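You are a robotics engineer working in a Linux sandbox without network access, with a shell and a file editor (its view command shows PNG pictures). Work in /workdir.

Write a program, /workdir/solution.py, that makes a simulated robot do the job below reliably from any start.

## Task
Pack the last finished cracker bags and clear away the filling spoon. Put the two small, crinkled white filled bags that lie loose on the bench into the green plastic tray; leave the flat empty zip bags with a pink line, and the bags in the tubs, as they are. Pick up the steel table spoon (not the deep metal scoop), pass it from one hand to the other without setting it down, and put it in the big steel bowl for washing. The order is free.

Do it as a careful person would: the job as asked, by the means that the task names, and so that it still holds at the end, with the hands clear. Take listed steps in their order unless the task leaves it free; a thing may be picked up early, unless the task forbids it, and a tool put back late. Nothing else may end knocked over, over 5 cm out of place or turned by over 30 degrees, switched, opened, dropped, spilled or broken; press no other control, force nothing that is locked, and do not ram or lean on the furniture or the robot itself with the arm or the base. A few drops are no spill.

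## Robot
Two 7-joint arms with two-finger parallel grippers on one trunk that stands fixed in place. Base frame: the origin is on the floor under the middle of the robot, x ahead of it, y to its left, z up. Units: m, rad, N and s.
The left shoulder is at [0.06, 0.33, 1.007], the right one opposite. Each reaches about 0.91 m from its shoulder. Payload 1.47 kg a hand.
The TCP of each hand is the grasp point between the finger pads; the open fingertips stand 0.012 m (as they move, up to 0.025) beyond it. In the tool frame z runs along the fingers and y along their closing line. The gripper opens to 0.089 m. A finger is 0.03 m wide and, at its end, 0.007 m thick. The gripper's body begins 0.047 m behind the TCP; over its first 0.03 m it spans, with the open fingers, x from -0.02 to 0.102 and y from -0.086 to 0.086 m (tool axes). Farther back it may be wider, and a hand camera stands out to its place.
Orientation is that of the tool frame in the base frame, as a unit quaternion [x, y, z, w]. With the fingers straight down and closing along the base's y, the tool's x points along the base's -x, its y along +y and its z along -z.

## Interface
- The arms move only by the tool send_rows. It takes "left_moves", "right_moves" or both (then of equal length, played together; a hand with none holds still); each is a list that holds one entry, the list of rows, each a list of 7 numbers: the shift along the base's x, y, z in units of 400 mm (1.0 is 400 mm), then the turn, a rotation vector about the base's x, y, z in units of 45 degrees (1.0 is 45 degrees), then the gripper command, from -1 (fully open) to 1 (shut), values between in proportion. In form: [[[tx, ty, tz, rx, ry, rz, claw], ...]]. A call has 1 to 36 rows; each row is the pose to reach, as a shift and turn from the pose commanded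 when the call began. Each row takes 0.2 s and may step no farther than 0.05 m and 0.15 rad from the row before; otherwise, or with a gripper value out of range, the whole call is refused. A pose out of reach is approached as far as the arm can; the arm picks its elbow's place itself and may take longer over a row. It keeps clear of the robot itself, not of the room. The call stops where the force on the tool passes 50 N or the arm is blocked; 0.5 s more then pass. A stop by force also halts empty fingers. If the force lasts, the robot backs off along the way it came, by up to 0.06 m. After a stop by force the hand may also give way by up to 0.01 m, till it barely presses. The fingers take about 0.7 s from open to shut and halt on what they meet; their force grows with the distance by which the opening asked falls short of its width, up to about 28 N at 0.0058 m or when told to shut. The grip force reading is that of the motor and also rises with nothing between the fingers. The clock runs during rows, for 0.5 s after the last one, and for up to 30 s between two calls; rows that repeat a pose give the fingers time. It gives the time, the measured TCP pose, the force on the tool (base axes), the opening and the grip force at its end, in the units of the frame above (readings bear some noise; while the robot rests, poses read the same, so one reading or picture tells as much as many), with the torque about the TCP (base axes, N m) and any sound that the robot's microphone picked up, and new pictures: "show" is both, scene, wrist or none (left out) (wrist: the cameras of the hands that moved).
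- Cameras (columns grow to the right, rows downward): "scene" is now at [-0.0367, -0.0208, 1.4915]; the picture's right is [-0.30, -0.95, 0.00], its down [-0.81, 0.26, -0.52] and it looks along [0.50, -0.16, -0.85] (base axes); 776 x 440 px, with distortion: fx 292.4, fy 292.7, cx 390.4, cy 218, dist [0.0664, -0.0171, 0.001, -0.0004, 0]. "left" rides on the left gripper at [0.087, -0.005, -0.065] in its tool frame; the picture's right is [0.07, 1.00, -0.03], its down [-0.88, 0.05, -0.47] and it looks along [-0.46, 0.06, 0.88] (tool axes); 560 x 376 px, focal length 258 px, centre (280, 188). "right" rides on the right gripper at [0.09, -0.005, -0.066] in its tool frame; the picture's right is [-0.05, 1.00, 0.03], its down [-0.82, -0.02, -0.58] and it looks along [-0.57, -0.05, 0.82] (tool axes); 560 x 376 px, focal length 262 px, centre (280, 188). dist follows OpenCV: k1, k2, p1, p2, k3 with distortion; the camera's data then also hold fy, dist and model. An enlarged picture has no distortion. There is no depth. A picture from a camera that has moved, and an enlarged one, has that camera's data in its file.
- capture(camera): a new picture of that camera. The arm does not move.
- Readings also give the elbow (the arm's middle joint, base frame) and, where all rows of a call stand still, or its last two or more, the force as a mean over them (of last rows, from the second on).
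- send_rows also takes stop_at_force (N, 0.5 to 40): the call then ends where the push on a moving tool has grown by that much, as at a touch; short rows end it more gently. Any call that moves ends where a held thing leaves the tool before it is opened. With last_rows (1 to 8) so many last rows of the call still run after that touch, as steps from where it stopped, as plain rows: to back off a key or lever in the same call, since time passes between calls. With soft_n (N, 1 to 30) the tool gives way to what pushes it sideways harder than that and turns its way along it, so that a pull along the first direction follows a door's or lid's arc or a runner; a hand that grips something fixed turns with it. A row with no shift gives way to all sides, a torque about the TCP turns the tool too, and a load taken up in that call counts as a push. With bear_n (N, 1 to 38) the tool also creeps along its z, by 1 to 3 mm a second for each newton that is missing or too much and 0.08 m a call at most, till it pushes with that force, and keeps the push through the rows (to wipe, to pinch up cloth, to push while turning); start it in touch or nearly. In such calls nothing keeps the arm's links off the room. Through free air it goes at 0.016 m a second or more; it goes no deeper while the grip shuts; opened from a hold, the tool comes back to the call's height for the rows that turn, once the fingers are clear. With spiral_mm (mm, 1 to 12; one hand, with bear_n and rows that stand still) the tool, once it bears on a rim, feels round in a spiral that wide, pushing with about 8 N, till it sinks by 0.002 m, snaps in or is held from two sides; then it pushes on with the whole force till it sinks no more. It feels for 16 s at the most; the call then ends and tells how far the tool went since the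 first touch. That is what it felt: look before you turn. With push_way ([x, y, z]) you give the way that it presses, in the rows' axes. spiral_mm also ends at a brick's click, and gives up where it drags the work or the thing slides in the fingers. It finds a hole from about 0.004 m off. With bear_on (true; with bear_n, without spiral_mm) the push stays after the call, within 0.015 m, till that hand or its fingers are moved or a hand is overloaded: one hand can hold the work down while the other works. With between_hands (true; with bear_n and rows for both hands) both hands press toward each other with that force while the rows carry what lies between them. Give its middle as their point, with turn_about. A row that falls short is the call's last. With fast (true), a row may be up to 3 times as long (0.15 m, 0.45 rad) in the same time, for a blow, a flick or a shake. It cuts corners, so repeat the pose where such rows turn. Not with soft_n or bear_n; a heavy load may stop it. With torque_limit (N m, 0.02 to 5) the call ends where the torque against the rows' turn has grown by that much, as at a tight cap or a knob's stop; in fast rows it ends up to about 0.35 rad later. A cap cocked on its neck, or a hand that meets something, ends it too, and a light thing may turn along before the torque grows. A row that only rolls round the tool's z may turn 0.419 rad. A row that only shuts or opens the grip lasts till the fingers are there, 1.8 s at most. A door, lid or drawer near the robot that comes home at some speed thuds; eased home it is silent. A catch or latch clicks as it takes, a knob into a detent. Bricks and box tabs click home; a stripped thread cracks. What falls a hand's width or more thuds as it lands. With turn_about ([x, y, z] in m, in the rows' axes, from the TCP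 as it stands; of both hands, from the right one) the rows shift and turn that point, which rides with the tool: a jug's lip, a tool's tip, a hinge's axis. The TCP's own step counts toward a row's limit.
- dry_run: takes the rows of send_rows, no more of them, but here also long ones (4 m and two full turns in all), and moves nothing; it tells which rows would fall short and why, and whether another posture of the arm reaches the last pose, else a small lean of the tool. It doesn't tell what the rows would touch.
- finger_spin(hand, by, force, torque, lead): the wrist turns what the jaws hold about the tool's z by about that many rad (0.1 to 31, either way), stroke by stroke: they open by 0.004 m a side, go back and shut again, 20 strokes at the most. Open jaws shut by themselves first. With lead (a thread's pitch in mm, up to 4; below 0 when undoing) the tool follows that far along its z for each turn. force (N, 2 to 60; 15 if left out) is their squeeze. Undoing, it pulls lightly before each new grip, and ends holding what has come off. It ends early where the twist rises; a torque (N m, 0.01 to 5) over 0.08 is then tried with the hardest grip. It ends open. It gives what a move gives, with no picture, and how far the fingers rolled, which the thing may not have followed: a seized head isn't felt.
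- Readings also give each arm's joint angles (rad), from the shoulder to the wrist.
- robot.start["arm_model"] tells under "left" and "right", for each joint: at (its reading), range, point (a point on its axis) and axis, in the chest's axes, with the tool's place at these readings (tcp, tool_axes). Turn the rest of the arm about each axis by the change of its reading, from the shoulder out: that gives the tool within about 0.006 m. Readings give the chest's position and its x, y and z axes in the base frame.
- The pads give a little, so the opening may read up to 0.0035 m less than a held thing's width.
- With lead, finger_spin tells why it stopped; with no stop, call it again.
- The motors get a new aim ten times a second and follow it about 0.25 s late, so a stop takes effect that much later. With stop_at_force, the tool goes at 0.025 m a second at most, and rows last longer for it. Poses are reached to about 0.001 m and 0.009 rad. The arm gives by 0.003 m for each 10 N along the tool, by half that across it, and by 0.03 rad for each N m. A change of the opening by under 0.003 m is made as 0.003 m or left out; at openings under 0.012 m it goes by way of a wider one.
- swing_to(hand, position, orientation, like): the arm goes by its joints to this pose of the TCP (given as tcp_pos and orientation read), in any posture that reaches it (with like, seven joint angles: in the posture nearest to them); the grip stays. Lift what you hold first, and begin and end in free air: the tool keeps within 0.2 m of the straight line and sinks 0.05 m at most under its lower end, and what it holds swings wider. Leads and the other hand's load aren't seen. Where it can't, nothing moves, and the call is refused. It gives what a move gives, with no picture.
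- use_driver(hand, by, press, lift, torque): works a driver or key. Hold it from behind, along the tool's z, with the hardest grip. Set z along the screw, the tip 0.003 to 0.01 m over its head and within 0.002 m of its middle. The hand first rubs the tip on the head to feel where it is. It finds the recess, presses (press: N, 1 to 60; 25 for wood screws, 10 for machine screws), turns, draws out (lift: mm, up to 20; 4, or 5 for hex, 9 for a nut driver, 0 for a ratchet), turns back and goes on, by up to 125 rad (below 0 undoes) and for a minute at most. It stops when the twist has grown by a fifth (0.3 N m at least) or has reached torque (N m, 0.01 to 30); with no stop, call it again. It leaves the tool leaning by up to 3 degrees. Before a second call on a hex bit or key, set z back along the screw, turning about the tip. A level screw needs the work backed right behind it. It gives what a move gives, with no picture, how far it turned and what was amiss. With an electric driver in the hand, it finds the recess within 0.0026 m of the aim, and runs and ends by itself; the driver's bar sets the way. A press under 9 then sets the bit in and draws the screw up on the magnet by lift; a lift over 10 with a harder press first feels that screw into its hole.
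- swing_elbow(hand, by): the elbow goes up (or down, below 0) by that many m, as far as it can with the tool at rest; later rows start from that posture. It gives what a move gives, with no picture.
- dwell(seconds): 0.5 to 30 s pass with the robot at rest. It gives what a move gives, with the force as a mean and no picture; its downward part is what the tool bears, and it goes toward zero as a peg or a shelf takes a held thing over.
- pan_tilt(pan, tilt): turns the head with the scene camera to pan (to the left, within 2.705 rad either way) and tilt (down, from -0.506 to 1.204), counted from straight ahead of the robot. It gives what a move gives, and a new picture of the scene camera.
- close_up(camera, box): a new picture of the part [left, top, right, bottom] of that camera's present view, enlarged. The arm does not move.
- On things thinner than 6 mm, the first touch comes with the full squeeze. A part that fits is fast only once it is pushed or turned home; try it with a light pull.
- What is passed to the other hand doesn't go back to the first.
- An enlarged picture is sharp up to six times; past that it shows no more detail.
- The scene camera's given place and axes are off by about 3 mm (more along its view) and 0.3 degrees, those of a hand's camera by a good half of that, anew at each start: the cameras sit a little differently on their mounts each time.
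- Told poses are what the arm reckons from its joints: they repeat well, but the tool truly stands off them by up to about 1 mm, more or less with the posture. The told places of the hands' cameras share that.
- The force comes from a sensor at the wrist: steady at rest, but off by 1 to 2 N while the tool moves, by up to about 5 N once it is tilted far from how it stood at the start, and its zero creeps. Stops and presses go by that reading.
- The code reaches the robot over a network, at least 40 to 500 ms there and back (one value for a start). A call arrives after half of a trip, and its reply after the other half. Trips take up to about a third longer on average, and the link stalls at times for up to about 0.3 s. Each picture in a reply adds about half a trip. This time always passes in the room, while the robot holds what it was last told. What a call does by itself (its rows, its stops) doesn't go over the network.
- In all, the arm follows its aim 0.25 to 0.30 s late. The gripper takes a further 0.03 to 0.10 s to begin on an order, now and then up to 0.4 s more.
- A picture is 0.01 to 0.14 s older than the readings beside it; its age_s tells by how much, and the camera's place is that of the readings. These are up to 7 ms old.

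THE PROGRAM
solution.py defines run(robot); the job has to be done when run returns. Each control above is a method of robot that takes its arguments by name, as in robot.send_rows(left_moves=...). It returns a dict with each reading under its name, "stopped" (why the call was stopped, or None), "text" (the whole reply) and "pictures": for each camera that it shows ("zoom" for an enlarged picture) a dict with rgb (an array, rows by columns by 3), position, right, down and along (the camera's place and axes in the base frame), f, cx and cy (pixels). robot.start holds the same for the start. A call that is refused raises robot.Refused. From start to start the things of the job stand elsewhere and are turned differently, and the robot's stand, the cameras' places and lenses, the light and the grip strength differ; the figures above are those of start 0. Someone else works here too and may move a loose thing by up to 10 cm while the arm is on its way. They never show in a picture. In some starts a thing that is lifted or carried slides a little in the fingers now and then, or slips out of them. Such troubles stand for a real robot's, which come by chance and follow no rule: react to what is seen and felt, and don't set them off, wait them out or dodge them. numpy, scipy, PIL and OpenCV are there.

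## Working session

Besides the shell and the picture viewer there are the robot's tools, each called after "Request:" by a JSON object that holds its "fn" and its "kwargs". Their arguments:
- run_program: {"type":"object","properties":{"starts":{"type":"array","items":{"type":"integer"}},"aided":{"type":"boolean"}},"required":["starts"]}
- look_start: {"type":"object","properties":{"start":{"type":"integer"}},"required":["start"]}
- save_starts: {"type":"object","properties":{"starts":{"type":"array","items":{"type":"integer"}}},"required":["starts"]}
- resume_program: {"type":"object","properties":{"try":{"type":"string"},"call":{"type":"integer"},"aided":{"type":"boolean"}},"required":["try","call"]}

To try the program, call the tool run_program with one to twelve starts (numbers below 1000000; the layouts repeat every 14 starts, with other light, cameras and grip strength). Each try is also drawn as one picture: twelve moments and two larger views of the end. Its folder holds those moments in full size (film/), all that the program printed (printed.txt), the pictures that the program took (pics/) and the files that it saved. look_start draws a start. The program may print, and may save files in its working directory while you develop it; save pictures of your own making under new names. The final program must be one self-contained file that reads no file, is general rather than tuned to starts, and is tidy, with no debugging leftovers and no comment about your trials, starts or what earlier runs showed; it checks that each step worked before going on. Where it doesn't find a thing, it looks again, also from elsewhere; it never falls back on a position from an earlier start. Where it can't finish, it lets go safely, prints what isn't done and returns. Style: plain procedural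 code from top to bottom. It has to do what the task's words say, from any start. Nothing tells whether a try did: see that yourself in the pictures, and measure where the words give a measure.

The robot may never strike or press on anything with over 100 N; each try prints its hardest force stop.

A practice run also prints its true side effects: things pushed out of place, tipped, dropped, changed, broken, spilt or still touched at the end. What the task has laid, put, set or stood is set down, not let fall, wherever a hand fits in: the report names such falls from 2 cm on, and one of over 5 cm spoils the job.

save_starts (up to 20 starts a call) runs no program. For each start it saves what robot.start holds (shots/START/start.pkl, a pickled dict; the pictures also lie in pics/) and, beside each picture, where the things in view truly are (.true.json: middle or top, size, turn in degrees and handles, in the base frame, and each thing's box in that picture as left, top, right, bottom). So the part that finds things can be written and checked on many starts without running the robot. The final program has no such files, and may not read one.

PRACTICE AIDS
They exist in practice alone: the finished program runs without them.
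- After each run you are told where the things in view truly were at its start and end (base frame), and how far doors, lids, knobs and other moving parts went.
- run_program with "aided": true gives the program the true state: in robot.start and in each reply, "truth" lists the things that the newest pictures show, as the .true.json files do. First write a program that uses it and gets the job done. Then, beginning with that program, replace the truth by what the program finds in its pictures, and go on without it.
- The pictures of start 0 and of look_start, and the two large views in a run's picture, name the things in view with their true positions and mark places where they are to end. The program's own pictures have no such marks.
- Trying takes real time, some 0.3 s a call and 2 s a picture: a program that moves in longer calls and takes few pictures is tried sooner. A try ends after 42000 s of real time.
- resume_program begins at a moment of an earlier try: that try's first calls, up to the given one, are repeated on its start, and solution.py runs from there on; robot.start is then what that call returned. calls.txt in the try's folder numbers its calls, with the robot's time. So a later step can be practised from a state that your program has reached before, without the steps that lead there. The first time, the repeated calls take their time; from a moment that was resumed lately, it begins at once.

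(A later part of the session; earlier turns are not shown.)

```bash
cd /workdir/dev && cat p1_head.py p2_arm.py
```

```text
"""Pack the two loose cracker bags into the tray, hand the spoon over and lay it in the steel bowl.

Things are found by matching their outlines in pictures flattened onto level planes. Moves are
chosen on a model of the arms (a chain of balls) that is kept clear of the tubs, bowl and tray.
Every grasp is aimed from a fresh close look, gets its height by touch and is checked afterwards.
"""
import contextlib
import itertools

import cv2
import numpy as np
from scipy.spatial.transform import Rotation

HANDS = ("left", "right")
OTHER = {"left": "right", "right": "left"}
UP = np.array([0.0, 0.0, 1.0])
FULL_OPENING = 0.089
EASY_REACH, FULL_REACH = 0.75, 0.82
NO_LOAD = np.zeros((0, 4))
FELL_SHORT = "the arm fell short"

# Nominal shapes of the things (m); heights count from the bench top.
BENCH_GUESS = 0.72
BAG_LENGTH, BAG_WIDTH, BAG_SEAM = 0.092, 0.062, 0.010
TRAY_LENGTH, TRAY_WIDTH, TRAY_RIM, TRAY_FLOOR = 0.340, 0.241, 0.045, 0.004
TUB_RADIUS, TUB_FOOT, TUB_RIM = 0.133, 0.110, 0.245
BOWL_RADIUS, BOWL_RIM = 0.130, 0.122
BOWL_WALL = np.array([(0.0, 0.004), (0.044, 0.004), (0.065, 0.017), (0.090, 0.042),  # radius, height
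                      (0.105, 0.070), (0.123, 0.122)])
SPOON = np.array([(-0.094, 0.003, 0.003), (-0.088, 0.006, 0.003), (-0.070, 0.006, 0.003),  # along, half
                  (-0.040, 0.005, 0.006), (0.000, 0.004, 0.012), (0.030, 0.003, 0.016),  # width, height
                  (0.038, 0.008, 0.015), (0.045, 0.015, 0.014), (0.055, 0.019, 0.014),
                  (0.064, 0.019, 0.014), (0.075, 0.017, 0.014), (0.087, 0.011, 0.014),
                  (0.094, 0.003, 0.014)])

# Finger openings and grip places (m); the places count along the spoon, from its middle toward its head.
BAG_OPENING, BAG_GRIP, BAG_RELEASE = 0.084, 0.040, 0.070
SPOON_OPENING, HANDLE_OPENING, SPOON_RELEASE = 0.040, 0.045, 0.030
HEAD, NECK, HANDLE, HANDLE_DEPTH = 0.064, 0.008, -0.052, 0.004
STAND_OFF = 0.07
RIM_OPENING, RIM_GRIP, RIM_LEAN = 0.050, (0.112, 0.096), np.radians(26)


class Failed(Exception):
    """A step did not work; the message says which."""


class Missing(Failed):
    """A thing can't be found from anywhere."""


# ---------------------------------------------------------------- geometry

def level(azimuth):
    """Level unit vectors that point toward the given azimuths."""
    azimuth = np.asarray(azimuth, float)
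    return np.stack([np.cos(azimuth), np.sin(azimuth), np.zeros_like(azimuth)], -1)


def spin(yaw, pitch=0.0, roll=0.0):
    """Rotation matrices from turns about z, then the new y, then the new x."""
    return Rotation.from_euler("ZYX", np.stack(np.broadcast_arrays(yaw, pitch, roll), -1)).as_matrix()


def hand_down(azimuth, lean=0.0):
    """Tool orientations with the fingers down and the camera toward the azimuth; a lean raises the camera."""
    return spin(azimuth, -np.asarray(lean), np.pi)


def every(*choices):
    """All combinations of the choices, one array for each."""
    return np.array(list(itertools.product(*choices)), float).T


def apart(a, b):
    """Level distance between points."""
    return np.linalg.norm(np.asarray(a)[..., :2] - np.asarray(b)[..., :2], axis=-1)


def at_height(places, height):
    """The points at a height over or under some places."""
    return np.insert(np.asarray(places, float)[..., :2], 2, height, axis=-1)


def angle_between(a, b):
    return Rotation.from_matrix(a @ np.swapaxes(b, -1, -2)).magnitude()


def blend(start, goal, shares, long_way=False):
    """Orientations between two: the least tilt, and a turn about the vertical (either way round)."""
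    change = Rotation.from_matrix(goal @ start.T)
    yaw = 2 * np.arctan2(*change.as_quat(canonical=True)[2:])
    tilt = (Rotation.from_rotvec(-yaw * UP) * change).as_rotvec()
    if long_way:
        yaw -= np.copysign(2 * np.pi, yaw)
    return spin(shares * yaw) @ Rotation.from_rotvec(shares[:, None] * tilt).as_matrix() @ start
# ---------------------------------------------------------------- model of the arms

def read_arm(start, hand):
    model, chest = start["arm_model"][hand], np.array(start["chest position"])
    axes = np.array(model["axis"])
    return {"at": np.array(model["at"]), "range": np.array(model["range"]),
            "points": np.array(model["point"]) + chest, "axes": axes / np.linalg.norm(axes, axis=1)[:, None],
            "tcp": np.array(model["tcp"]) + chest, "shoulder": np.array(model["point"][1]) + chest,
            "tool": Rotation.from_matrix(np.array(model["tool_axes"]).T).as_matrix()}


def forward(arm, joints):
    """Tool positions, tool orientations, joint points and joint axes for rows of joint angles."""
    turn, shift = np.tile(np.eye(3), (len(joints), 1, 1)), np.zeros((len(joints), 3))
    points, axes = [], []
    for point, axis, angle in zip(arm["points"], arm["axes"], (joints - arm["at"]).T[..., None, None]):
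        points.append(turn @ point + shift)
        axes.append(turn @ axis)
        cross = np.cross(np.eye(3), axis)
        turn = turn @ (np.eye(3) + np.sin(angle) * cross + (1 - np.cos(angle)) * (cross @ cross))
        shift = points[-1] - turn @ point
    return turn @ arm["tcp"] + shift, turn @ arm["tool"], np.stack(points, 1), np.stack(axes, 1)


def solve(arm, joints, positions, turns, rounds):
    """Joint angles near the given ones for tool poses, and which of the poses they reach."""
    for _ in range(rounds):
        tcp, tool, points, axes = forward(arm, joints)
        miss = np.hstack([positions - tcp, 0.25 * Rotation.from_matrix(turns @ tool.transpose(0, 2, 1)).as_rotvec()])
        jacobian = np.concatenate([np.cross(axes, tcp[:, None] - points), 0.25 * axes], 2)
        normal = jacobian.transpose(0, 2, 1) @ jacobian + 1e-4 * np.eye(6)
        step = (jacobian @ np.linalg.solve(normal, miss[..., None]))[..., 0]
        joints = joints + step / np.maximum(1, np.abs(step).max(1, keepdims=True) / 0.4)
    stretch = np.linalg.norm(points[:, 5] - points[:, 1], axis=1)
    return joints, (np.linalg.norm(miss, axis=1) < 0.004) & (stretch < 0.642)


def joint_room(arm, joints):
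    """How far (rad) the tightest joint is from its limit."""
    return np.minimum(joints - arm["range"][:, 0], arm["range"][:, 1] - joints).min(-1)


def posture(arm, positions, turns):
    """Elbow-up joint angles for tool poses, and which of the poses the arm can take."""
    out = positions - 0.2 * turns[:, :, 2] - arm["shoulder"]
    joints = np.tile([0.0, 0.1, 0.0, 1.9, 0.0, 1.1, 0.0], (len(positions), 1))
    joints[:, 0] = np.arctan2(out[:, 1], out[:, 0]) * arm["axes"][0, 2]
    _, tool, _, axes = forward(arm, joints)
    change = Rotation.from_matrix(turns @ tool.transpose(0, 2, 1)).as_quat(canonical=True)
    joints[:, 6] = 2 * np.arctan2((change[:, :3] * axes[:, 6]).sum(1), change[:, 3])
    joints, reached = solve(arm, joints, positions, turns, 16)
    joints[:, 6] = (joints[:, 6] + np.pi) % (2 * np.pi) - np.pi
    return joints, reached & (joint_room(arm, joints) > 0.1)


def fingertip(opening):
    """How far the fingertips stand beyond the TCP."""
    return float(np.interp(opening, [0.0, 0.03, 0.045, 0.06, 0.075, 0.089],
                           [0.0245, 0.025, 0.0238, 0.0212, 0.0175, 0.0125]))


def hand_balls(opening):
    """Rows of x, y, z, radius in the tool frame; the first eight are the fingers' ends."""
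    tip, y = fingertip(opening), opening / 2
    half = [(-0.008, y + 0.003, tip - 0.008, 0.008), (0.008, y + 0.003, tip - 0.008, 0.008),
            (-0.006, y + 0.006, tip - 0.024, 0.010), (0.006, y + 0.006, tip - 0.024, 0.010),
            (0, y + 0.010, tip - 0.043, 0.017), (0, y + 0.022, tip - 0.060, 0.018),
            (0, 0.044, -0.074, 0.022), (0, 0.028, -0.095, 0.032), (0, 0.018, -0.125, 0.040)]
    pairs = [(x, side * y, z, radius) for x, y, z, radius in half for side in (-1, 1)]
    body = [(0, 0, -0.065, 0.022), (0, 0, -0.16, 0.043), (0, 0, -0.20, 0.045)]
    camera = [(0.090, 0, -0.070, 0.022), (0.068, 0, -0.095, 0.012), (0.048, 0, -0.115, 0.012)]
    return np.array(pairs + body + camera)


def arm_balls(arm, joints, tool_balls):
    """Centres and radii of the balls on the tool, followed by those of the wrist, the arm and its foot."""
    tcp, tool, points, _ = forward(arm, joints)
    centres, radii = [tcp[:, None] + tool_balls[:, :3] @ tool.transpose(0, 2, 1)], [tool_balls[:, 3]]
    chain = [points[:, 6] - 0.09 * tool[:, :, 2], points[:, 5], points[:, 3], points[:, 1], points[:, 1] - 0.3 * UP]
    for a, b, count, radius in zip(chain, chain[1:], (2, 6, 4, 3), (0.055, 0.065, 0.105, 0.085)):
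        centres.append(a[:, None] + (b - a)[:, None] * (np.arange(count) / count)[:, None])
        radii.append(np.full(count, radius))
    return np.concatenate(centres, 1), np.concatenate(radii)


def balls_now(job, hand):
    tool_balls = np.vstack([hand_balls(opening_of(job, hand)), job["load"][hand]])
    centres, radii = arm_balls(job["arms"][hand], joints_of(job, hand)[None], tool_balls)
    return centres[0], radii


def swept_load(job, hand):
    """The balls of a hand's load; those of the spoon are repeated where it may swing down to in the fingers."""
    load = job["load"][hand]
    if job["held"][hand] != "spoon":
        return load
    turn = job["grip"][hand][1]
    swings = turn.T @ spin(0, np.radians([0, 25, 50, 80])) @ turn
    return np.vstack([np.column_stack([load[:, :3] @ swing.T, load[:, 3]]) for swing in swings])


def gap_to_vessel(centres, place, wall, hollow=False):
    """Distance from points to a round vessel that stands at a place; wall holds rows of radius and height."""
    radius, height = apart(centres, place), centres[..., 2] - place[2]
    gap = np.full(radius.shape, np.inf)
    edge = np.vstack([wall, wall[-1] * [1 if hollow else 0, 1] + 1e-6])
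    for (r0, h0), (r1, h1) in zip(edge, edge[1:]):
        dr, dh = r1 - r0, h1 - h0
        share = np.clip(((radius - r0) * dr + (height - h0) * dh) / (dr * dr + dh * dh), 0, 1)
        gap = np.minimum(gap, np.hypot(radius - r0 - share * dr, height - h0 - share * dh))
    inside = (height < wall[-1, 1]) & (radius < np.interp(height, wall[:, 1], wall[:, 0]))
    return np.where(inside & (not hollow), -gap, gap)


def in_tray_frame(tray, points):
    return (np.asarray(points) - tray["place"]) @ spin(tray["yaw"])


def gap_to_tray(centres, tray):
    """Distance from points to the tray's walls."""
    local = in_tray_frame(tray, centres)
    outside = np.abs(local[..., :2]) - (tray["size"] / 2 - 0.008)
    level_gap = np.linalg.norm(np.maximum(outside, 0), axis=-1) - np.minimum(outside.max(-1), 0)
    return np.hypot(level_gap, np.maximum(local[..., 2] - TRAY_RIM, 0)) - 0.004


def clearance(job, hand, joints, opening=None, other=None, into_bowl=False):
    """The least gap between the arm, with its load, and the room or the other arm, for rows of joint angles."""
    arm, load = job["arms"][hand], swept_load(job, hand)
    own = hand_balls(opening_of(job, hand) if opening is None else opening)
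    centres, radii = arm_balls(arm, joints, np.vstack([own, load]))
    centres, radii = centres[:, :-3], radii[:-3]
    index = np.arange(len(radii))
    is_load = (index >= len(own)) & (index < len(own) + len(load))
    up_to_wrist = index < len(own) + len(load) + 3
    gaps = [np.where((index < 8) | is_load, np.inf, centres[..., 2] - job["bench"]),
            np.where(up_to_wrist, apart(centres, arm["shoulder"]) - 0.1, np.inf),
            apart(centres, job["arms"][OTHER[hand]]["shoulder"]) - 0.15]
    for tub in job["tubs"]:
        wall = np.array([(TUB_FOOT, 0.0), (tub["radius"], tub["rim"] - 0.02), (tub["radius"], tub["rim"] + 0.04)])
        gaps.append(gap_to_vessel(centres, tub["place"], wall) - 0.01)
    if job["bowl"] and job["bowl"]["held by"] != hand:
        gap = gap_to_vessel(centres, job["bowl"]["place"], BOWL_WALL, into_bowl) - (0 if into_bowl else 0.012)
        gaps.append(np.where(is_load & into_bowl, np.inf, gap))
    if job["tray"]:
        gaps.append(gap_to_tray(centres, job["tray"]))
    other_centres, other_radii = other or balls_now(job, OTHER[hand])
    other_centres = np.broadcast_to(other_centres, (len(centres), len(other_radii), 3))
    squares = ((centres ** 2).sum(2)[..., None] + (other_centres ** 2).sum(2)[:, None]
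               - 2 * centres @ other_centres.transpose(0, 2, 1))
    gaps.append((np.sqrt(np.abs(squares)) - other_radii).min(2))
    return (np.min(gaps, 0) - radii).min(1)


def strain(job, hand, positions, turns, other=None, **options):
    """A cost for tool poses that grows near obstacles and joint limits; infinite where they can't be taken.

    When the same trouble keeps coming back, the costs are scattered so that other poses get their turn.
    """
    arm = job["arms"][hand]
    joints, reached = posture(arm, positions, turns)
    gap = np.full(len(joints), -1.0)
    if other and other[0].ndim == 3:
        other = other[0][reached], other[1]
    if reached.any():
        gap[reached] = clearance(job, hand, joints[reached], other=other, **options)
    straight_wrist = np.maximum(0.5 - np.abs(joints[:, 5]), 0)
    cost = 30 * np.maximum(0.025 - gap, 0) + np.maximum(0.35 - joint_room(arm, joints), 0) + straight_wrist
    cost += 0.3 * job["repeats"] * np.random.default_rng(job["repeats"]).random(len(cost))
    return np.where(gap > 0, cost + 0.02 * np.abs(joints - joints_of(job, hand)).sum(1), np.inf)


def cheapest(cost, count):
    """Indices of the lowest finite costs."""
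    return [index for index in np.argsort(cost)[:count] if np.isfinite(cost[index])]


# ---------------------------------------------------------------- moving

def command(job, name, **arguments):
    try:
        reply = getattr(job["robot"], name)(**arguments)
    except job["robot"].Refused as refusal:
        raise Failed(f"{name} was refused") from refusal
    job["now"].update(reply)
    return reply


def pose_of(job, hand):
    return np.array(job["now"][hand + "_tcp_pos"]), Rotation.from_quat(job["now"][hand + "_orientation"]).as_matrix()


def joints_of(job, hand):
    return np.array(job["now"][hand + "_joint angles"])


def opening_of(job, hand):
    return job["now"][hand + "_width"]


def set_grip(job, hand, opening):
    job["claw"][hand] = 1 - 2 * opening / FULL_OPENING
    command(job, "send_rows", **{hand + "_moves": [[[0.0] * 6 + [job["claw"][hand]]] * 2]})


def play(job, hand, positions, turns, step, **options):
    """Send a finely sampled path as rows no longer than step; returns why it was stopped, or None."""
    effort = np.maximum(np.linalg.norm(np.diff(positions, axis=0), axis=1) / step,
                        angle_between(turns[1:], turns[:-1]) / min(0.125, 4 * step))
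    effort = np.concatenate([[0], np.cumsum(effort + 1e-9)])
    marks = np.searchsorted(effort, np.linspace(0, effort[-1], int(effort[-1]) + 2)[1:])
    for first in range(0, len(marks), 36):
        chunk = marks[first:first + 36]
        position, turn = pose_of(job, hand)
        rows = np.column_stack([(positions[chunk] - position) / 0.4,
                                Rotation.from_matrix(turns[chunk] @ turn.T).as_rotvec() / (np.pi / 4),
                                np.full(len(chunk), job["claw"][hand])])
        stopped = command(job, "send_rows", **{hand + "_moves": [rows.tolist()]}, **options)["stopped"]
        position, turn = pose_of(job, hand)
        if stopped:
            return stopped
        if np.linalg.norm(position - positions[chunk[-1]]) > 0.02 or angle_between(turn, turns[chunk[-1]]) > 0.12:
            return FELL_SHORT
    return None


def slide(job, hand, position, turn=None, step=0.025, **options):
    """Move in a straight line; returns why the move was stopped, or None."""
    start, start_turn = pose_of(job, hand)
    shares = np.linspace(0, 1, 200)
    turns = blend(start_turn, start_turn if turn is None else turn, shares)
    return play(job, hand, start + shares[:, None] * (position - start), turns, step, **options)


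def move_straight(job, hand, position, turn=None, step=0.025):
    stopped = slide(job, hand, position, turn, step)
    if stopped:
        raise Failed(f"the {hand} hand's move ended early ({stopped})")


def touch(job, hand, way, distance, force):
    """Go slowly along a direction until the tool meets something; returns whether it did."""
    stopped = slide(job, hand, pose_of(job, hand)[0] + distance * way, step=0.003, stop_at_force=force)
    if stopped == FELL_SHORT:
        raise Failed(f"the {hand} hand's move ended early ({stopped})")
    return stopped is not None


def route_samples(corners, start_turn, goal_turn, long_way, count):
    """Poses along a route of five corners; the tool turns between the second and the fourth."""
    along, knots = np.linspace(0, 1, count), [0, 0.15, 0.5, 0.85, 1]
    positions = np.stack([np.interp(along, knots, values) for values in corners.T], 1)
    return positions, blend(start_turn, goal_turn, np.interp(along, knots, [0, 0, 0.5, 1, 1]), long_way)


def plan_route(job, hand, goal, goal_turn, heights=(0.0, 0.2, 0.3, 0.39)):
    """The shortest clear way to a tool pose as (positions, orientations, last joint angles), or None."""
    arm, (start, start_turn) = job["arms"][hand], pose_of(job, hand)

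    def raised(point, height):
        if point[2] >= height:
            return point
        pull = max(0.0, 1 - 0.62 / apart(point, arm["shoulder"]))
        return np.append(point[:2] + pull * (arm["shoulder"] - point)[:2], height)

    sides = [np.zeros(3)] + [size * way for size in (0.07, 0.16) for way in level(np.arange(6) * np.pi / 3)]
    routes = []
    for height, side, long_way in itertools.product(heights, sides, (False, True)):
        a, b = raised(start, job["bench"] + height), raised(goal, job["bench"] + height)
        corners = np.array([start, a, (a + b) / 2 + side, b, goal])
        routes.append((corners, start_turn, goal_turn, long_way))
    best = (np.inf, None, None)
    for group in (routes[:2], routes[2:]):
        positions, turns = map(np.array, zip(*[route_samples(*route, 41) for route in group]))
        joints, clear, trail = np.tile(joints_of(job, hand), (len(group), 1)), np.ones(len(group), bool), []
        least_room = min(0.06, joint_room(arm, joints[0]) - 0.01)
        for index in range(41):
            joints, reached = solve(arm, joints, positions[:, index], turns[:, index], 3)
            clear &= (reached | (index < 8)) & (joint_room(arm, joints) > least_room)
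            trail.append(joints)
        trail = np.stack(trail, 1)
        for index in np.flatnonzero(clear):
            gaps = clearance(job, hand, trail[index])
            wanted = np.minimum(0.03, np.interp(np.arange(41), [0, 8, 32, 40], [gaps[0], 0.03, 0.03, gaps[-1]]))
            cost = (np.linalg.norm(np.diff(positions[index], axis=0), axis=1).sum() + 30 * (wanted - gaps).max()
                    + 0.03 * np.abs(np.diff(trail[index], axis=0)).sum())
            if gaps.min() > min(0.0, gaps[0] - 0.003) and cost < best[0]:
                best = (cost, group[index], trail[index, -1], (wanted - gaps).max())
        if best[1] and best[3] < 0.002:
            break
    return best[1] and (*route_samples(*best[1], 800), best[2])


def follow(job, hand, route, step=0.035):
    stopped = play(job, hand, route[0], route[1], step)
    if stopped:
        raise Failed(f"the {hand} hand's move ended early ({stopped})")


def untwist(job, hand):
    """Bring an arm whose elbow has drifted sideways back to its elbow-up posture, if the way there is clear."""
    arm, joints, (position, turn) = job["arms"][hand], joints_of(job, hand), pose_of(job, hand)
    (upright,), (reached,) = posture(arm, position[None], turn[None])
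    way = np.linspace(joints, upright, 12)
    stray = np.linalg.norm(forward(arm, way)[0] - position, axis=1).max()
    safe = stray < min(0.06, (position[2] - job["bench"] - 0.07) / 2) and clearance(job, hand, way).min() > 0.005
    if reached and safe and abs(joints[2] - upright[2]) > 0.5:
        with contextlib.suppress(Failed):
            command(job, "swing_to", hand=hand, position=position.tolist(),
                    orientation=Rotation.from_matrix(turn).as_quat().tolist(), like=upright.tolist())


def travel(job, hand, positions, turns, cost, purpose, step=0.035):
    """Take the hand to the cheapest of some poses to which there is a clear way; returns its index."""
    for index in cheapest(cost, 12):
        route = plan_route(job, hand, positions[index], turns[index])
        if route:
            follow(job, hand, route, step)
            untwist(job, hand)
            return index
    raise Failed(f"the {hand} hand has no clear way {purpose}")


def park(job, hand):
    """Lift the hand out of the way, to its own side."""
    shoulder = job["arms"][hand]["shoulder"]
    side = np.sign(shoulder[1])
    swing, yaw = every(np.radians([35, 55, 75]), np.radians(np.arange(0, 360, 30)))
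    positions = shoulder + 0.36 * level(side * swing) + 0.12 * UP
    if np.linalg.norm(positions - pose_of(job, hand)[0], axis=1).min() > 0.02:
        turns = hand_down(yaw)
        cost = strain(job, hand, positions, turns) + 0.3 * swing - 0.1 * np.cos(yaw - side * swing)
        travel(job, hand, positions, turns, cost, "to its resting place")


def nearest_hand(job, *places):
    return min(HANDS, key=lambda hand: max(apart(place, job["arms"][hand]["shoulder"]) for place in places))
```

```bash
cd /workdir/dev && cat p3_see.py
```

```text
# ---------------------------------------------------------------- seeing

def ramp(values, low, high):
    return np.clip((values - low) / (high - low), 0, 1)


def project(view, points):
    """Pixel places of points; those outside the lens's field land off the picture."""
    offsets = points - view["position"]
    depth = offsets @ view["along"]
    in_field = depth > 0.45 * np.linalg.norm(offsets, axis=-1)
    x, y = (offsets @ view[axis] / np.where(in_field, depth, 1) for axis in ("right", "down"))
    k1, k2, p1, p2, k3 = view["dist"]
    r2 = x * x + y * y
    gain = 1 + r2 * (k1 + r2 * (k2 + r2 * k3))
    column = view["cx"] + view["f"] * (x * gain + 2 * p1 * x * y + p2 * (r2 + 2 * x * x))
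    row = view["cy"] + view["fy"] * (y * gain + 2 * p2 * x * y + p1 * (r2 + 2 * y * y))
    return np.where(in_field[..., None], np.stack([column, row], -1), -9).astype(np.float32)


def make_view(job, picture):
    """A picture with its colour classes, and a mask of the pixels that the robot doesn't hide."""
    view = {"fy": picture["f"], "dist": np.zeros(5), **picture}
    height, width = view["rgb"].shape[:2]
    pixels = np.stack(np.meshgrid(np.arange(width), np.arange(height)), -1).astype(np.float32)
    matrix = np.array([[view["f"], 0, view["cx"]], [0, view["fy"], view["cy"]], [0, 0, 1]])
    plane = cv2.undistortPoints(pixels.reshape(-1, 1, 2), matrix, np.array(view["dist"], float))
    rays = plane.reshape(height, width, 2) @ np.array([view["right"], view["down"]]) + view["along"]
    rays = (rays / np.linalg.norm(rays, axis=2, keepdims=True)).astype(np.float32)
    seen = np.ones((height, width), bool)
    for hand in HANDS:
        for centre, radius in zip(*balls_now(job, hand)):
            offset = (centre - view["position"]).astype(np.float32)
            distance = np.linalg.norm(offset)
            if distance > 1.1 * radius + 0.03:
                seen &= rays @ offset < np.sqrt(distance ** 2 - (1.1 * radius + 0.002) ** 2)
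    colour = cv2.GaussianBlur(view["rgb"].astype(np.float32), (0, 0), 0.7)
    tone = np.log(colour + 12)
    red, green, blue = np.moveaxis(tone, 2, 0)
    view["seen"], view["tone"] = seen.astype(np.float32), tone
    view["green"] = ramp(green - (red + blue) / 2, 0.12, 0.24)
    view["grey"] = ramp(np.ptp(tone, axis=2), 0.45, 0.30) * ramp(colour.mean(2), 45, 70) * (1 - view["green"])
    view["white"] = ramp(colour.min(2), 85, 120) * ramp(np.ptp(tone, axis=2), 0.45, 0.30)
    redness = red - green
    view["pink"] = ramp(redness - cv2.medianBlur(redness, 5), 0.03, 0.08) * ramp(colour[..., 0], 110, 140)
    return view


def look(job, camera):
    return make_view(job, command(job, "capture", camera=camera)["pictures"][camera])


def look_with_head(job, target):
    offset = target - job["head"]
    tilt = np.clip(np.arctan2(-offset[2], np.hypot(offset[0], offset[1])), -0.5, 1.2)
    command(job, "pan_tilt", pan=float(np.arctan2(offset[1], offset[0])), tilt=float(tilt))
    return look(job, "scene")


def look_from_above(job, hand, target, distance=0.45):
    """Bring a hand's camera over a place, as steeply as the arm allows, and take a picture."""
    lens, sight = job["cameras"][hand]
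    yaw, lean, distances = every(np.radians(np.arange(0, 360, 20)), np.radians(np.arange(-45, 76, 15)),
                                 distance + np.array([0, 0.08, 0.16, 0.28]))
    turns = hand_down(yaw, lean)
    sights = turns @ sight
    positions = target - distances[:, None] * sights - turns @ lens
    cost = strain(job, hand, positions, turns) + np.arccos(-sights[:, 2]) + 2 * distances + 0.3 * np.abs(lean)
    cost[positions[:, 2] < target[2] + distance - 0.13] = np.inf
    travel(job, hand, positions, turns, cost, "to a viewpoint")
    return look(job, hand)


def make_grid(centre, half, cell):
    steps = np.arange(-round(half / cell), round(half / cell) + 1) * cell
    return np.stack(np.meshgrid(centre[0] + steps, centre[1] + steps), -1)


def flatten(view, grid, height, *layers):
    """Layers of a view as they appear on a level grid at a height."""
    pixels = project(view, at_height(grid, height))
    return [cv2.remap(view[layer], pixels, None, cv2.INTER_LINEAR) for layer in layers]


def correlate(image, kernel):
    return cv2.filter2D(image.astype(np.float32), -1, kernel.astype(np.float32), borderType=cv2.BORDER_CONSTANT)


def mean_under(image, kernel):
    return correlate(image, kernel / kernel.sum())


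def kernel_axes(reach, cell, yaw):
    """Coordinates along and across a turned shape, for the cells of a kernel."""
    grid = make_grid((0, 0), reach, cell)
    return grid @ level(yaw)[:2], grid @ level(yaw + np.pi / 2)[:2]


def box_distance(along, across, length, width, corner=0.0):
    """Signed distance to the outline of a rectangle with round corners."""
    u, v = np.abs(along) - length / 2 + corner, np.abs(across) - width / 2 + corner
    return np.hypot(np.maximum(u, 0), np.maximum(v, 0)) + np.minimum(np.maximum(u, v), 0) - corner


def share_of(views, grid, cell, height, layer, radius):
    """How much of the disc round each cell has a colour class, over all views."""
    total = weight = 0
    for view in views:
        values, seen = flatten(view, grid, height, layer, "seen")
        total, weight = total + values * seen, weight + seen
    disc = np.hypot(*kernel_axes(radius, cell, 0)) <= radius
    return mean_under(total, disc) / (mean_under(weight, disc) + 0.05)


def edge_field(views, grid, height, contrast):
    """Edges on a level grid, as complex numbers with twice their angle, and how many views see each cell."""
    edges = weight = 0
    for view in views:
        tone, seen = flatten(view, grid, height, "tone", "seen")
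        seen = cv2.erode((seen > 0.99).astype(np.float32), np.ones((5, 5)))
        tone = cv2.GaussianBlur(tone, (0, 0), 0.8)
        doubled = (((cv2.Sobel(tone, -1, 1, 0) + 1j * cv2.Sobel(tone, -1, 0, 1)) / 8) ** 2).mean(2)
        edges, weight = edges + seen * doubled / (np.abs(doubled) + contrast ** 2), weight + seen
    return edges, weight


def outline_band(distance, cell):
    return ramp(np.abs(distance), 1.2 * cell, 0)


def outline_match(edges, distance, cell, part=1.0):
    """How well edges follow (a part of) the outline whose signed distance is given."""
    band = outline_band(distance, cell) * part
    kernel = band / band.sum() * np.exp(2j * np.arctan2(*np.gradient(distance)))
    return correlate(edges.real, kernel.real) + correlate(edges.imag, kernel.imag)


def rim_scores(views, grid, cell, height, shapes, contrast=0.06):
    """For each shape (length, width, corner, yaw) and cell: how well the views' edges follow that rim."""
    edges, weight = edge_field(views, grid, height, contrast)
    scores = []
    for length, width, corner, yaw in shapes:
        distance = box_distance(*kernel_axes(np.hypot(length, width) / 2, cell, yaw), length, width, corner)
        scores.append(outline_match(edges, distance, cell) / (mean_under(weight, outline_band(distance, cell)) + 0.7))
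    return np.array(scores)


def best_of(scores, grid):
    """The highest score, with the index of its shape and its place on the grid."""
    shape, row, column = np.unravel_index(scores.argmax(), scores.shape)
    return float(scores.max()), shape, grid[row, column]


def fit_rim(score_rims, views, near, heights, shapes):
    """The best fitting rim close to a place, as score, level place, height and shape."""
    grid = make_grid(near, 0.04 + max(shape[0] for shape in shapes) * 0.62, 0.003)
    fits = []
    for height in heights:
        score, shape, place = best_of(score_rims(views, grid, 0.003, height, shapes) * (apart(grid, near) < 0.04), grid)
        fits.append((score, place, height, shapes[shape]))
    return max(fits, key=lambda fit: fit[0])


def circles(*radii):
    return [(2 * radius, 2 * radius, radius, 0.0) for radius in radii]


def bowl_scores(views, grid, cell, rim, shapes):
    return rim_scores(views, grid, cell, rim, shapes, contrast=0.15)


def find_bowl(job, views, centre, half):
    """The steel bowl: a round rim with grey inside it. Several views also tell its height."""
    grid, rim = make_grid(centre, half, 0.006), job["bench"] + BOWL_RIM
    scores = bowl_scores(views, grid, 0.006, rim, circles(0.97 * BOWL_RADIUS, 1.02 * BOWL_RADIUS))
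    scores *= ramp(share_of(views, grid, 0.006, rim, "grey", 0.11), 0.1, 0.5)
    heights = [rim] if len(views) == 1 else rim + np.linspace(-0.016, 0.016, 9)
    score, place, height, _ = fit_rim(bowl_scores, views, best_of(scores, grid)[2], heights,
                                      circles(*BOWL_RADIUS * np.linspace(0.94, 1.06, 7)))
    if min(score, scores.max()) < 0.16:
        return None
    return {"place": np.append(place, height - BOWL_RIM), "held by": None}


def tray_scores(views, grid, cell, rim, shapes):
    """The mean match of the tray's rim and of the outline of its floor."""
    floors = [(length - 0.029, width - 0.029, 0.015, yaw) for length, width, _, yaw in shapes]
    return (rim_scores(views, grid, cell, rim, shapes, contrast=0.035)
            + rim_scores(views, grid, cell, rim - TRAY_RIM + TRAY_FLOOR, floors, contrast=0.035)) / 2


def find_tray(job, views, centre, half):
    """The tray: a rectangular rim and floor with green inside."""
    grid, rim = make_grid(centre, half, 0.006), job["bench"] + TRAY_RIM
    shapes = [(TRAY_LENGTH, TRAY_WIDTH, 0.03, yaw) for yaw in np.radians(np.arange(0, 180, 4))]
    scores = tray_scores(views, grid, 0.006, rim, shapes)
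    scores *= ramp(share_of(views, grid, 0.006, rim, "green", 0.13), 0.05, 0.3)
    _, shape, near = best_of(scores, grid)
    shapes = [(scale * TRAY_LENGTH, scale * TRAY_WIDTH, 0.03, shapes[shape][3] + turn)
              for scale in (0.96, 0.98, 1.0, 1.02, 1.04) for turn in np.radians([-2, -1, 0, 1, 2])]
    score, place, _, shape = fit_rim(tray_scores, views, near, rim + np.array([-0.004, 0, 0.004]), shapes)
    if min(score, scores.max()) < 0.2:
        return None
    return {"place": np.append(place, job["bench"]), "size": np.array(shape[:2]), "yaw": shape[3]}


def find_tubs(job, views, centre, half):
    """The tall tubs: round rims high over the bench, with white below them."""
    grid, bench = make_grid(centre, half, 0.006), job["bench"]
    scores = np.vstack([rim_scores(views, grid, 0.006, bench + TUB_RIM + rise, circles(TUB_RADIUS))
                        for rise in (-0.01, 0.01)])
    scores *= ramp(share_of(views, grid, 0.006, bench + TUB_RIM - 0.03, "white", 0.09), 0.1, 0.6)
    scores *= ramp(share_of(views, grid, 0.006, bench + 0.04, "grey", 0.09), 0.2, 0.7)
    if job["bowl"]:
        scores *= apart(grid, job["bowl"]["place"]) > 0.2
    tubs = []
    while len(tubs) < 3 and scores.max() > 0.13:
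        heights, shapes = bench + TUB_RIM + np.linspace(-0.02, 0.03, 6), circles(*np.linspace(0.125, 0.149, 5))
        _, place, height, shape = fit_rim(rim_scores, views, best_of(scores, grid)[2], heights, shapes)
        tubs.append({"place": np.append(place, bench), "radius": max(shape[2], TUB_RADIUS), "rim": height - bench})
        scores *= apart(grid, place) > 0.22
    return tubs


def open_to_view(job, view, grid, height):
    """Which cells of a grid are not behind or in a tub or the bowl."""
    vessels = [(tub["place"], TUB_FOOT, tub["radius"], tub["rim"]) for tub in job["tubs"]]
    if job["bowl"]:
        vessels.append((job["bowl"]["place"], 0.06, BOWL_RADIUS + 0.004, BOWL_RIM))
    free = np.ones(grid.shape[:2], bool)
    for place, foot, top, rim in vessels:
        for part in np.linspace(0, 1, 9):
            share = (place[2] + part * rim - height) / (view["position"][2] - height)
            if share < 1:
                free &= apart(grid + share * (view["position"][:2] - grid), place) > foot + part * (top - foot)
    return free


def bag_scores(job, view, grid, cell, yaws):
    """For each turn and cell, the match of a filled bag: a white rectangle of its size without a pink line.

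    Where it lies on the empty zip bags, its edge shows as a step from their bluish white to its warmer one.
    """
    height = job["bench"] + BAG_SEAM
    white, pink, tone, seen = flatten(view, grid, height, "white", "pink", "tone", "seen")
    seen = cv2.erode(((seen > 0.99) & open_to_view(job, view, grid, height)).astype(np.float32), np.ones((3, 3)))
    amid_white = cv2.erode(white, np.ones((3, 3)), iterations=round(0.004 / cell)) > 0.8
    slopes = (np.gradient(white) + amid_white * np.gradient(tone[..., 0] - tone[..., 2]) / 0.15) * seen
    scores = []
    for yaw in yaws:
        distance = box_distance(*kernel_axes(0.066, cell, yaw), BAG_LENGTH, BAG_WIDTH)
        inward = -ramp(np.abs(distance), 0.009, 0.001) * np.gradient(distance) / (2 * BAG_LENGTH + 2 * BAG_WIDTH)
        flaws = mean_under((2 * (1 - white) + 10 * pink) * seen, distance < -0.007)
        scores.append(sum(map(correlate, slopes, inward)) - flaws)
    return np.array(scores)


def head_distance(along, across):
    """Roughly, the signed distance to the outline of the spoon's oval head."""
    return (np.hypot(along / 0.030, across / 0.0195) - 1) * 0.023


def spoon_scores(job, view, grid, cell, yaws):
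    """For each turn and cell, the match of the spoon: a glinting oval head and a thin handle, on green."""
    height = job["bench"] + SPOON[-1, 2]
    edges = edge_field([view], grid, height, 0.04)[0] * open_to_view(job, view, grid, height)
    red, green, blue = np.moveaxis(flatten(view, grid, height, "tone")[0], 2, 0)
    greenness, reddish = np.clip(green - (red + blue) / 2, -0.05, 0.25), ramp(red - green, 0.15, 0.3)
    scores = []
    for yaw in yaws:
        along, across = kernel_axes(0.1, cell, yaw)
        head = head_distance(along - HEAD, across)
        handle = np.abs(across) - np.interp(along, SPOON[:, 0], SPOON[:, 1])
        stem = np.abs(along + 0.03) < 0.058
        on_head, on_handle, beside = head < -0.003, stem & (handle < 0), stem & (np.abs(handle - 0.008) < 0.004)
        ground = np.minimum(mean_under(greenness, beside & (across > 0)), mean_under(greenness, beside & (across < 0)))
        shoulders = (np.abs(head - 0.012) < 0.005) & (along < 0.06) & (np.abs(across) > 0.012)
        glints, clutter = (mean_under(np.abs(edges), area) for area in (on_head, shoulders))
        score = 2 * ramp(glints, 0.2, 0.7) * ramp(glints - clutter, 0.1, 0.4)
        for outline, part, area in ((head, 1.0, on_head), (handle, stem, on_handle)):
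            score *= np.sqrt(np.maximum(outline_match(edges, outline, cell, part), 0))
            score *= ramp(ground - mean_under(greenness, area), 0, 0.12) * ramp(mean_under(reddish, area), 0.4, 0.1)
        scores.append(score)
    return np.array(scores)


def over_tray(job, places, margin=0.0):
    return (np.abs(in_tray_frame(job["tray"], places)[..., :2]) < job["tray"]["size"] / 2 - margin).all(-1)


def find_loose(job, name, view, centre, half, least=0.62):
    """The bags or spoons that a view shows outside the tray and within reach, best first."""
    score_shapes, span = {"bag": (bag_scores, 180), "spoon": (spoon_scores, 360)}[name]
    grid, yaws = make_grid(centre, half, 0.0035), np.radians(np.arange(0, span, 5))
    reach = np.min([apart(grid, arm["shoulder"]) for arm in job["arms"].values()], 0)
    scores = score_shapes(job, view, grid, 0.0035, yaws) * (reach < 0.86) * ~over_tray(job, at_height(grid, 0.0))
    hits = []
    for _ in range(3):
        score, shape, near = best_of(scores, grid)
        if score < least / 3:
            break
        scores *= apart(grid, near) > 0.04
        fine, turns = make_grid(near, 0.115, 0.0015), yaws[shape] + np.radians(np.arange(-4, 5))
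        score, shape, place = best_of(score_shapes(job, view, fine, 0.0015, turns) * (apart(fine, near) < 0.015), fine)
        if score > least:
            hits.append({"place": at_height(place, job["bench"]), "yaw": turns[shape], "score": score})
    return sorted(hits, key=lambda hit: -hit["score"])


def view_from(view, position, turn, grip):
    """A view in the frame of a held thing, given the tool's pose in the room and in that frame."""
    frame = turn @ grip[1].T
    axes = {axis: view[axis] @ frame for axis in ("right", "down", "along")}
    return {**view, **axes, "position": (view["position"] - position) @ frame + grip[0]}


def fit_spoon_in_fingers(view, position, turn):
    """The best match of the spoon's head in front of a hand's fingers, and the tool's pose in the spoon's frame."""
    grid, head = make_grid((HEAD, 0), 0.075, 0.0015), head_distance(*kernel_axes(0.045, 0.0015, 0))
    fits = []
    for tool in hand_down(0, np.radians(np.arange(-21, 76, 3))):
        offset = np.array([NECK - 0.015, 0, 0.013]) - tool @ [-0.015, 0, 0.012]
        edges, _ = edge_field([view_from(view, position, turn, (offset, tool))], grid, SPOON[-1, 2], 0.04)
        glints, clutter = (mean_under(np.abs(edges), area) for area in (head < 0, np.abs(head - 0.008) < 0.003))
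        scores = (outline_match(edges, head, 0.0015) + glints / 2 - clutter) * (np.abs(grid[..., 1]) < 0.007)
        score, _, place = best_of(scores[None], grid)
        fits.append((score, (offset + [HEAD - place[0], 0, 0], tool)))
    return max(fits, key=lambda fit: fit[0])


def white_in_fingers(view, position, turn):
    """How much of the space between a hand's fingertips is white."""
    x, y, z = every(np.linspace(-0.025, 0.025, 12), np.linspace(-0.01, 0.01, 5), [0.016])
    pixels = project(view, position + np.column_stack([x, y, z])[None] @ turn.T)
    return cv2.remap(view["white"], pixels, None, cv2.INTER_LINEAR).mean()


def covered_in_tray(job, view):
    """The places on the tray's floor that bags cover, one for each 3 mm square.

    Glare is as white as a bag, but it fades smoothly into the floor, where a bag has a sharp edge.
    """
    grid = make_grid(job["tray"]["place"], 0.21, 0.003)
    places = at_height(grid, job["bench"])
    white, tone, seen = flatten(view, grid, job["bench"] + TRAY_FLOOR + BAG_SEAM, "white", "tone", "seen")
    floor, tone = over_tray(job, places, 0.022), tone.mean(2)
    detail = cv2.GaussianBlur(np.abs(tone - cv2.GaussianBlur(tone, (0, 0), 1.2)), (0, 0), 1.0)
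    smooth = floor & (detail < 0.011 + np.median(detail[floor]))
    _, patches = cv2.connectedComponents(smooth.astype(np.uint8), connectivity=4)
    covered = floor & (white * seen > 0.5) & ~np.isin(patches, patches[smooth & (white < 0.5)])
    return places[cv2.morphologyEx(covered.astype(np.uint8), cv2.MORPH_OPEN, np.ones((7, 7))) > 0]


def new_edges_in_bowl(job, before, after):
    """The area of the bowl's inside where a view shows edges that an earlier one from the same place doesn't."""
    place = job["bowl"]["place"]
    grid = make_grid(place, 0.09, 0.0015)
    (old, seen), (new, _) = (edge_field([view], grid, place[2] + 0.03, 0.06) for view in (before, after))
    gain = np.abs(new) - cv2.dilate(np.abs(old), np.ones((5, 5)))
    return np.count_nonzero((gain * seen > 0.3) & (apart(grid, place) < 0.075)) * 0.0015 ** 2
```

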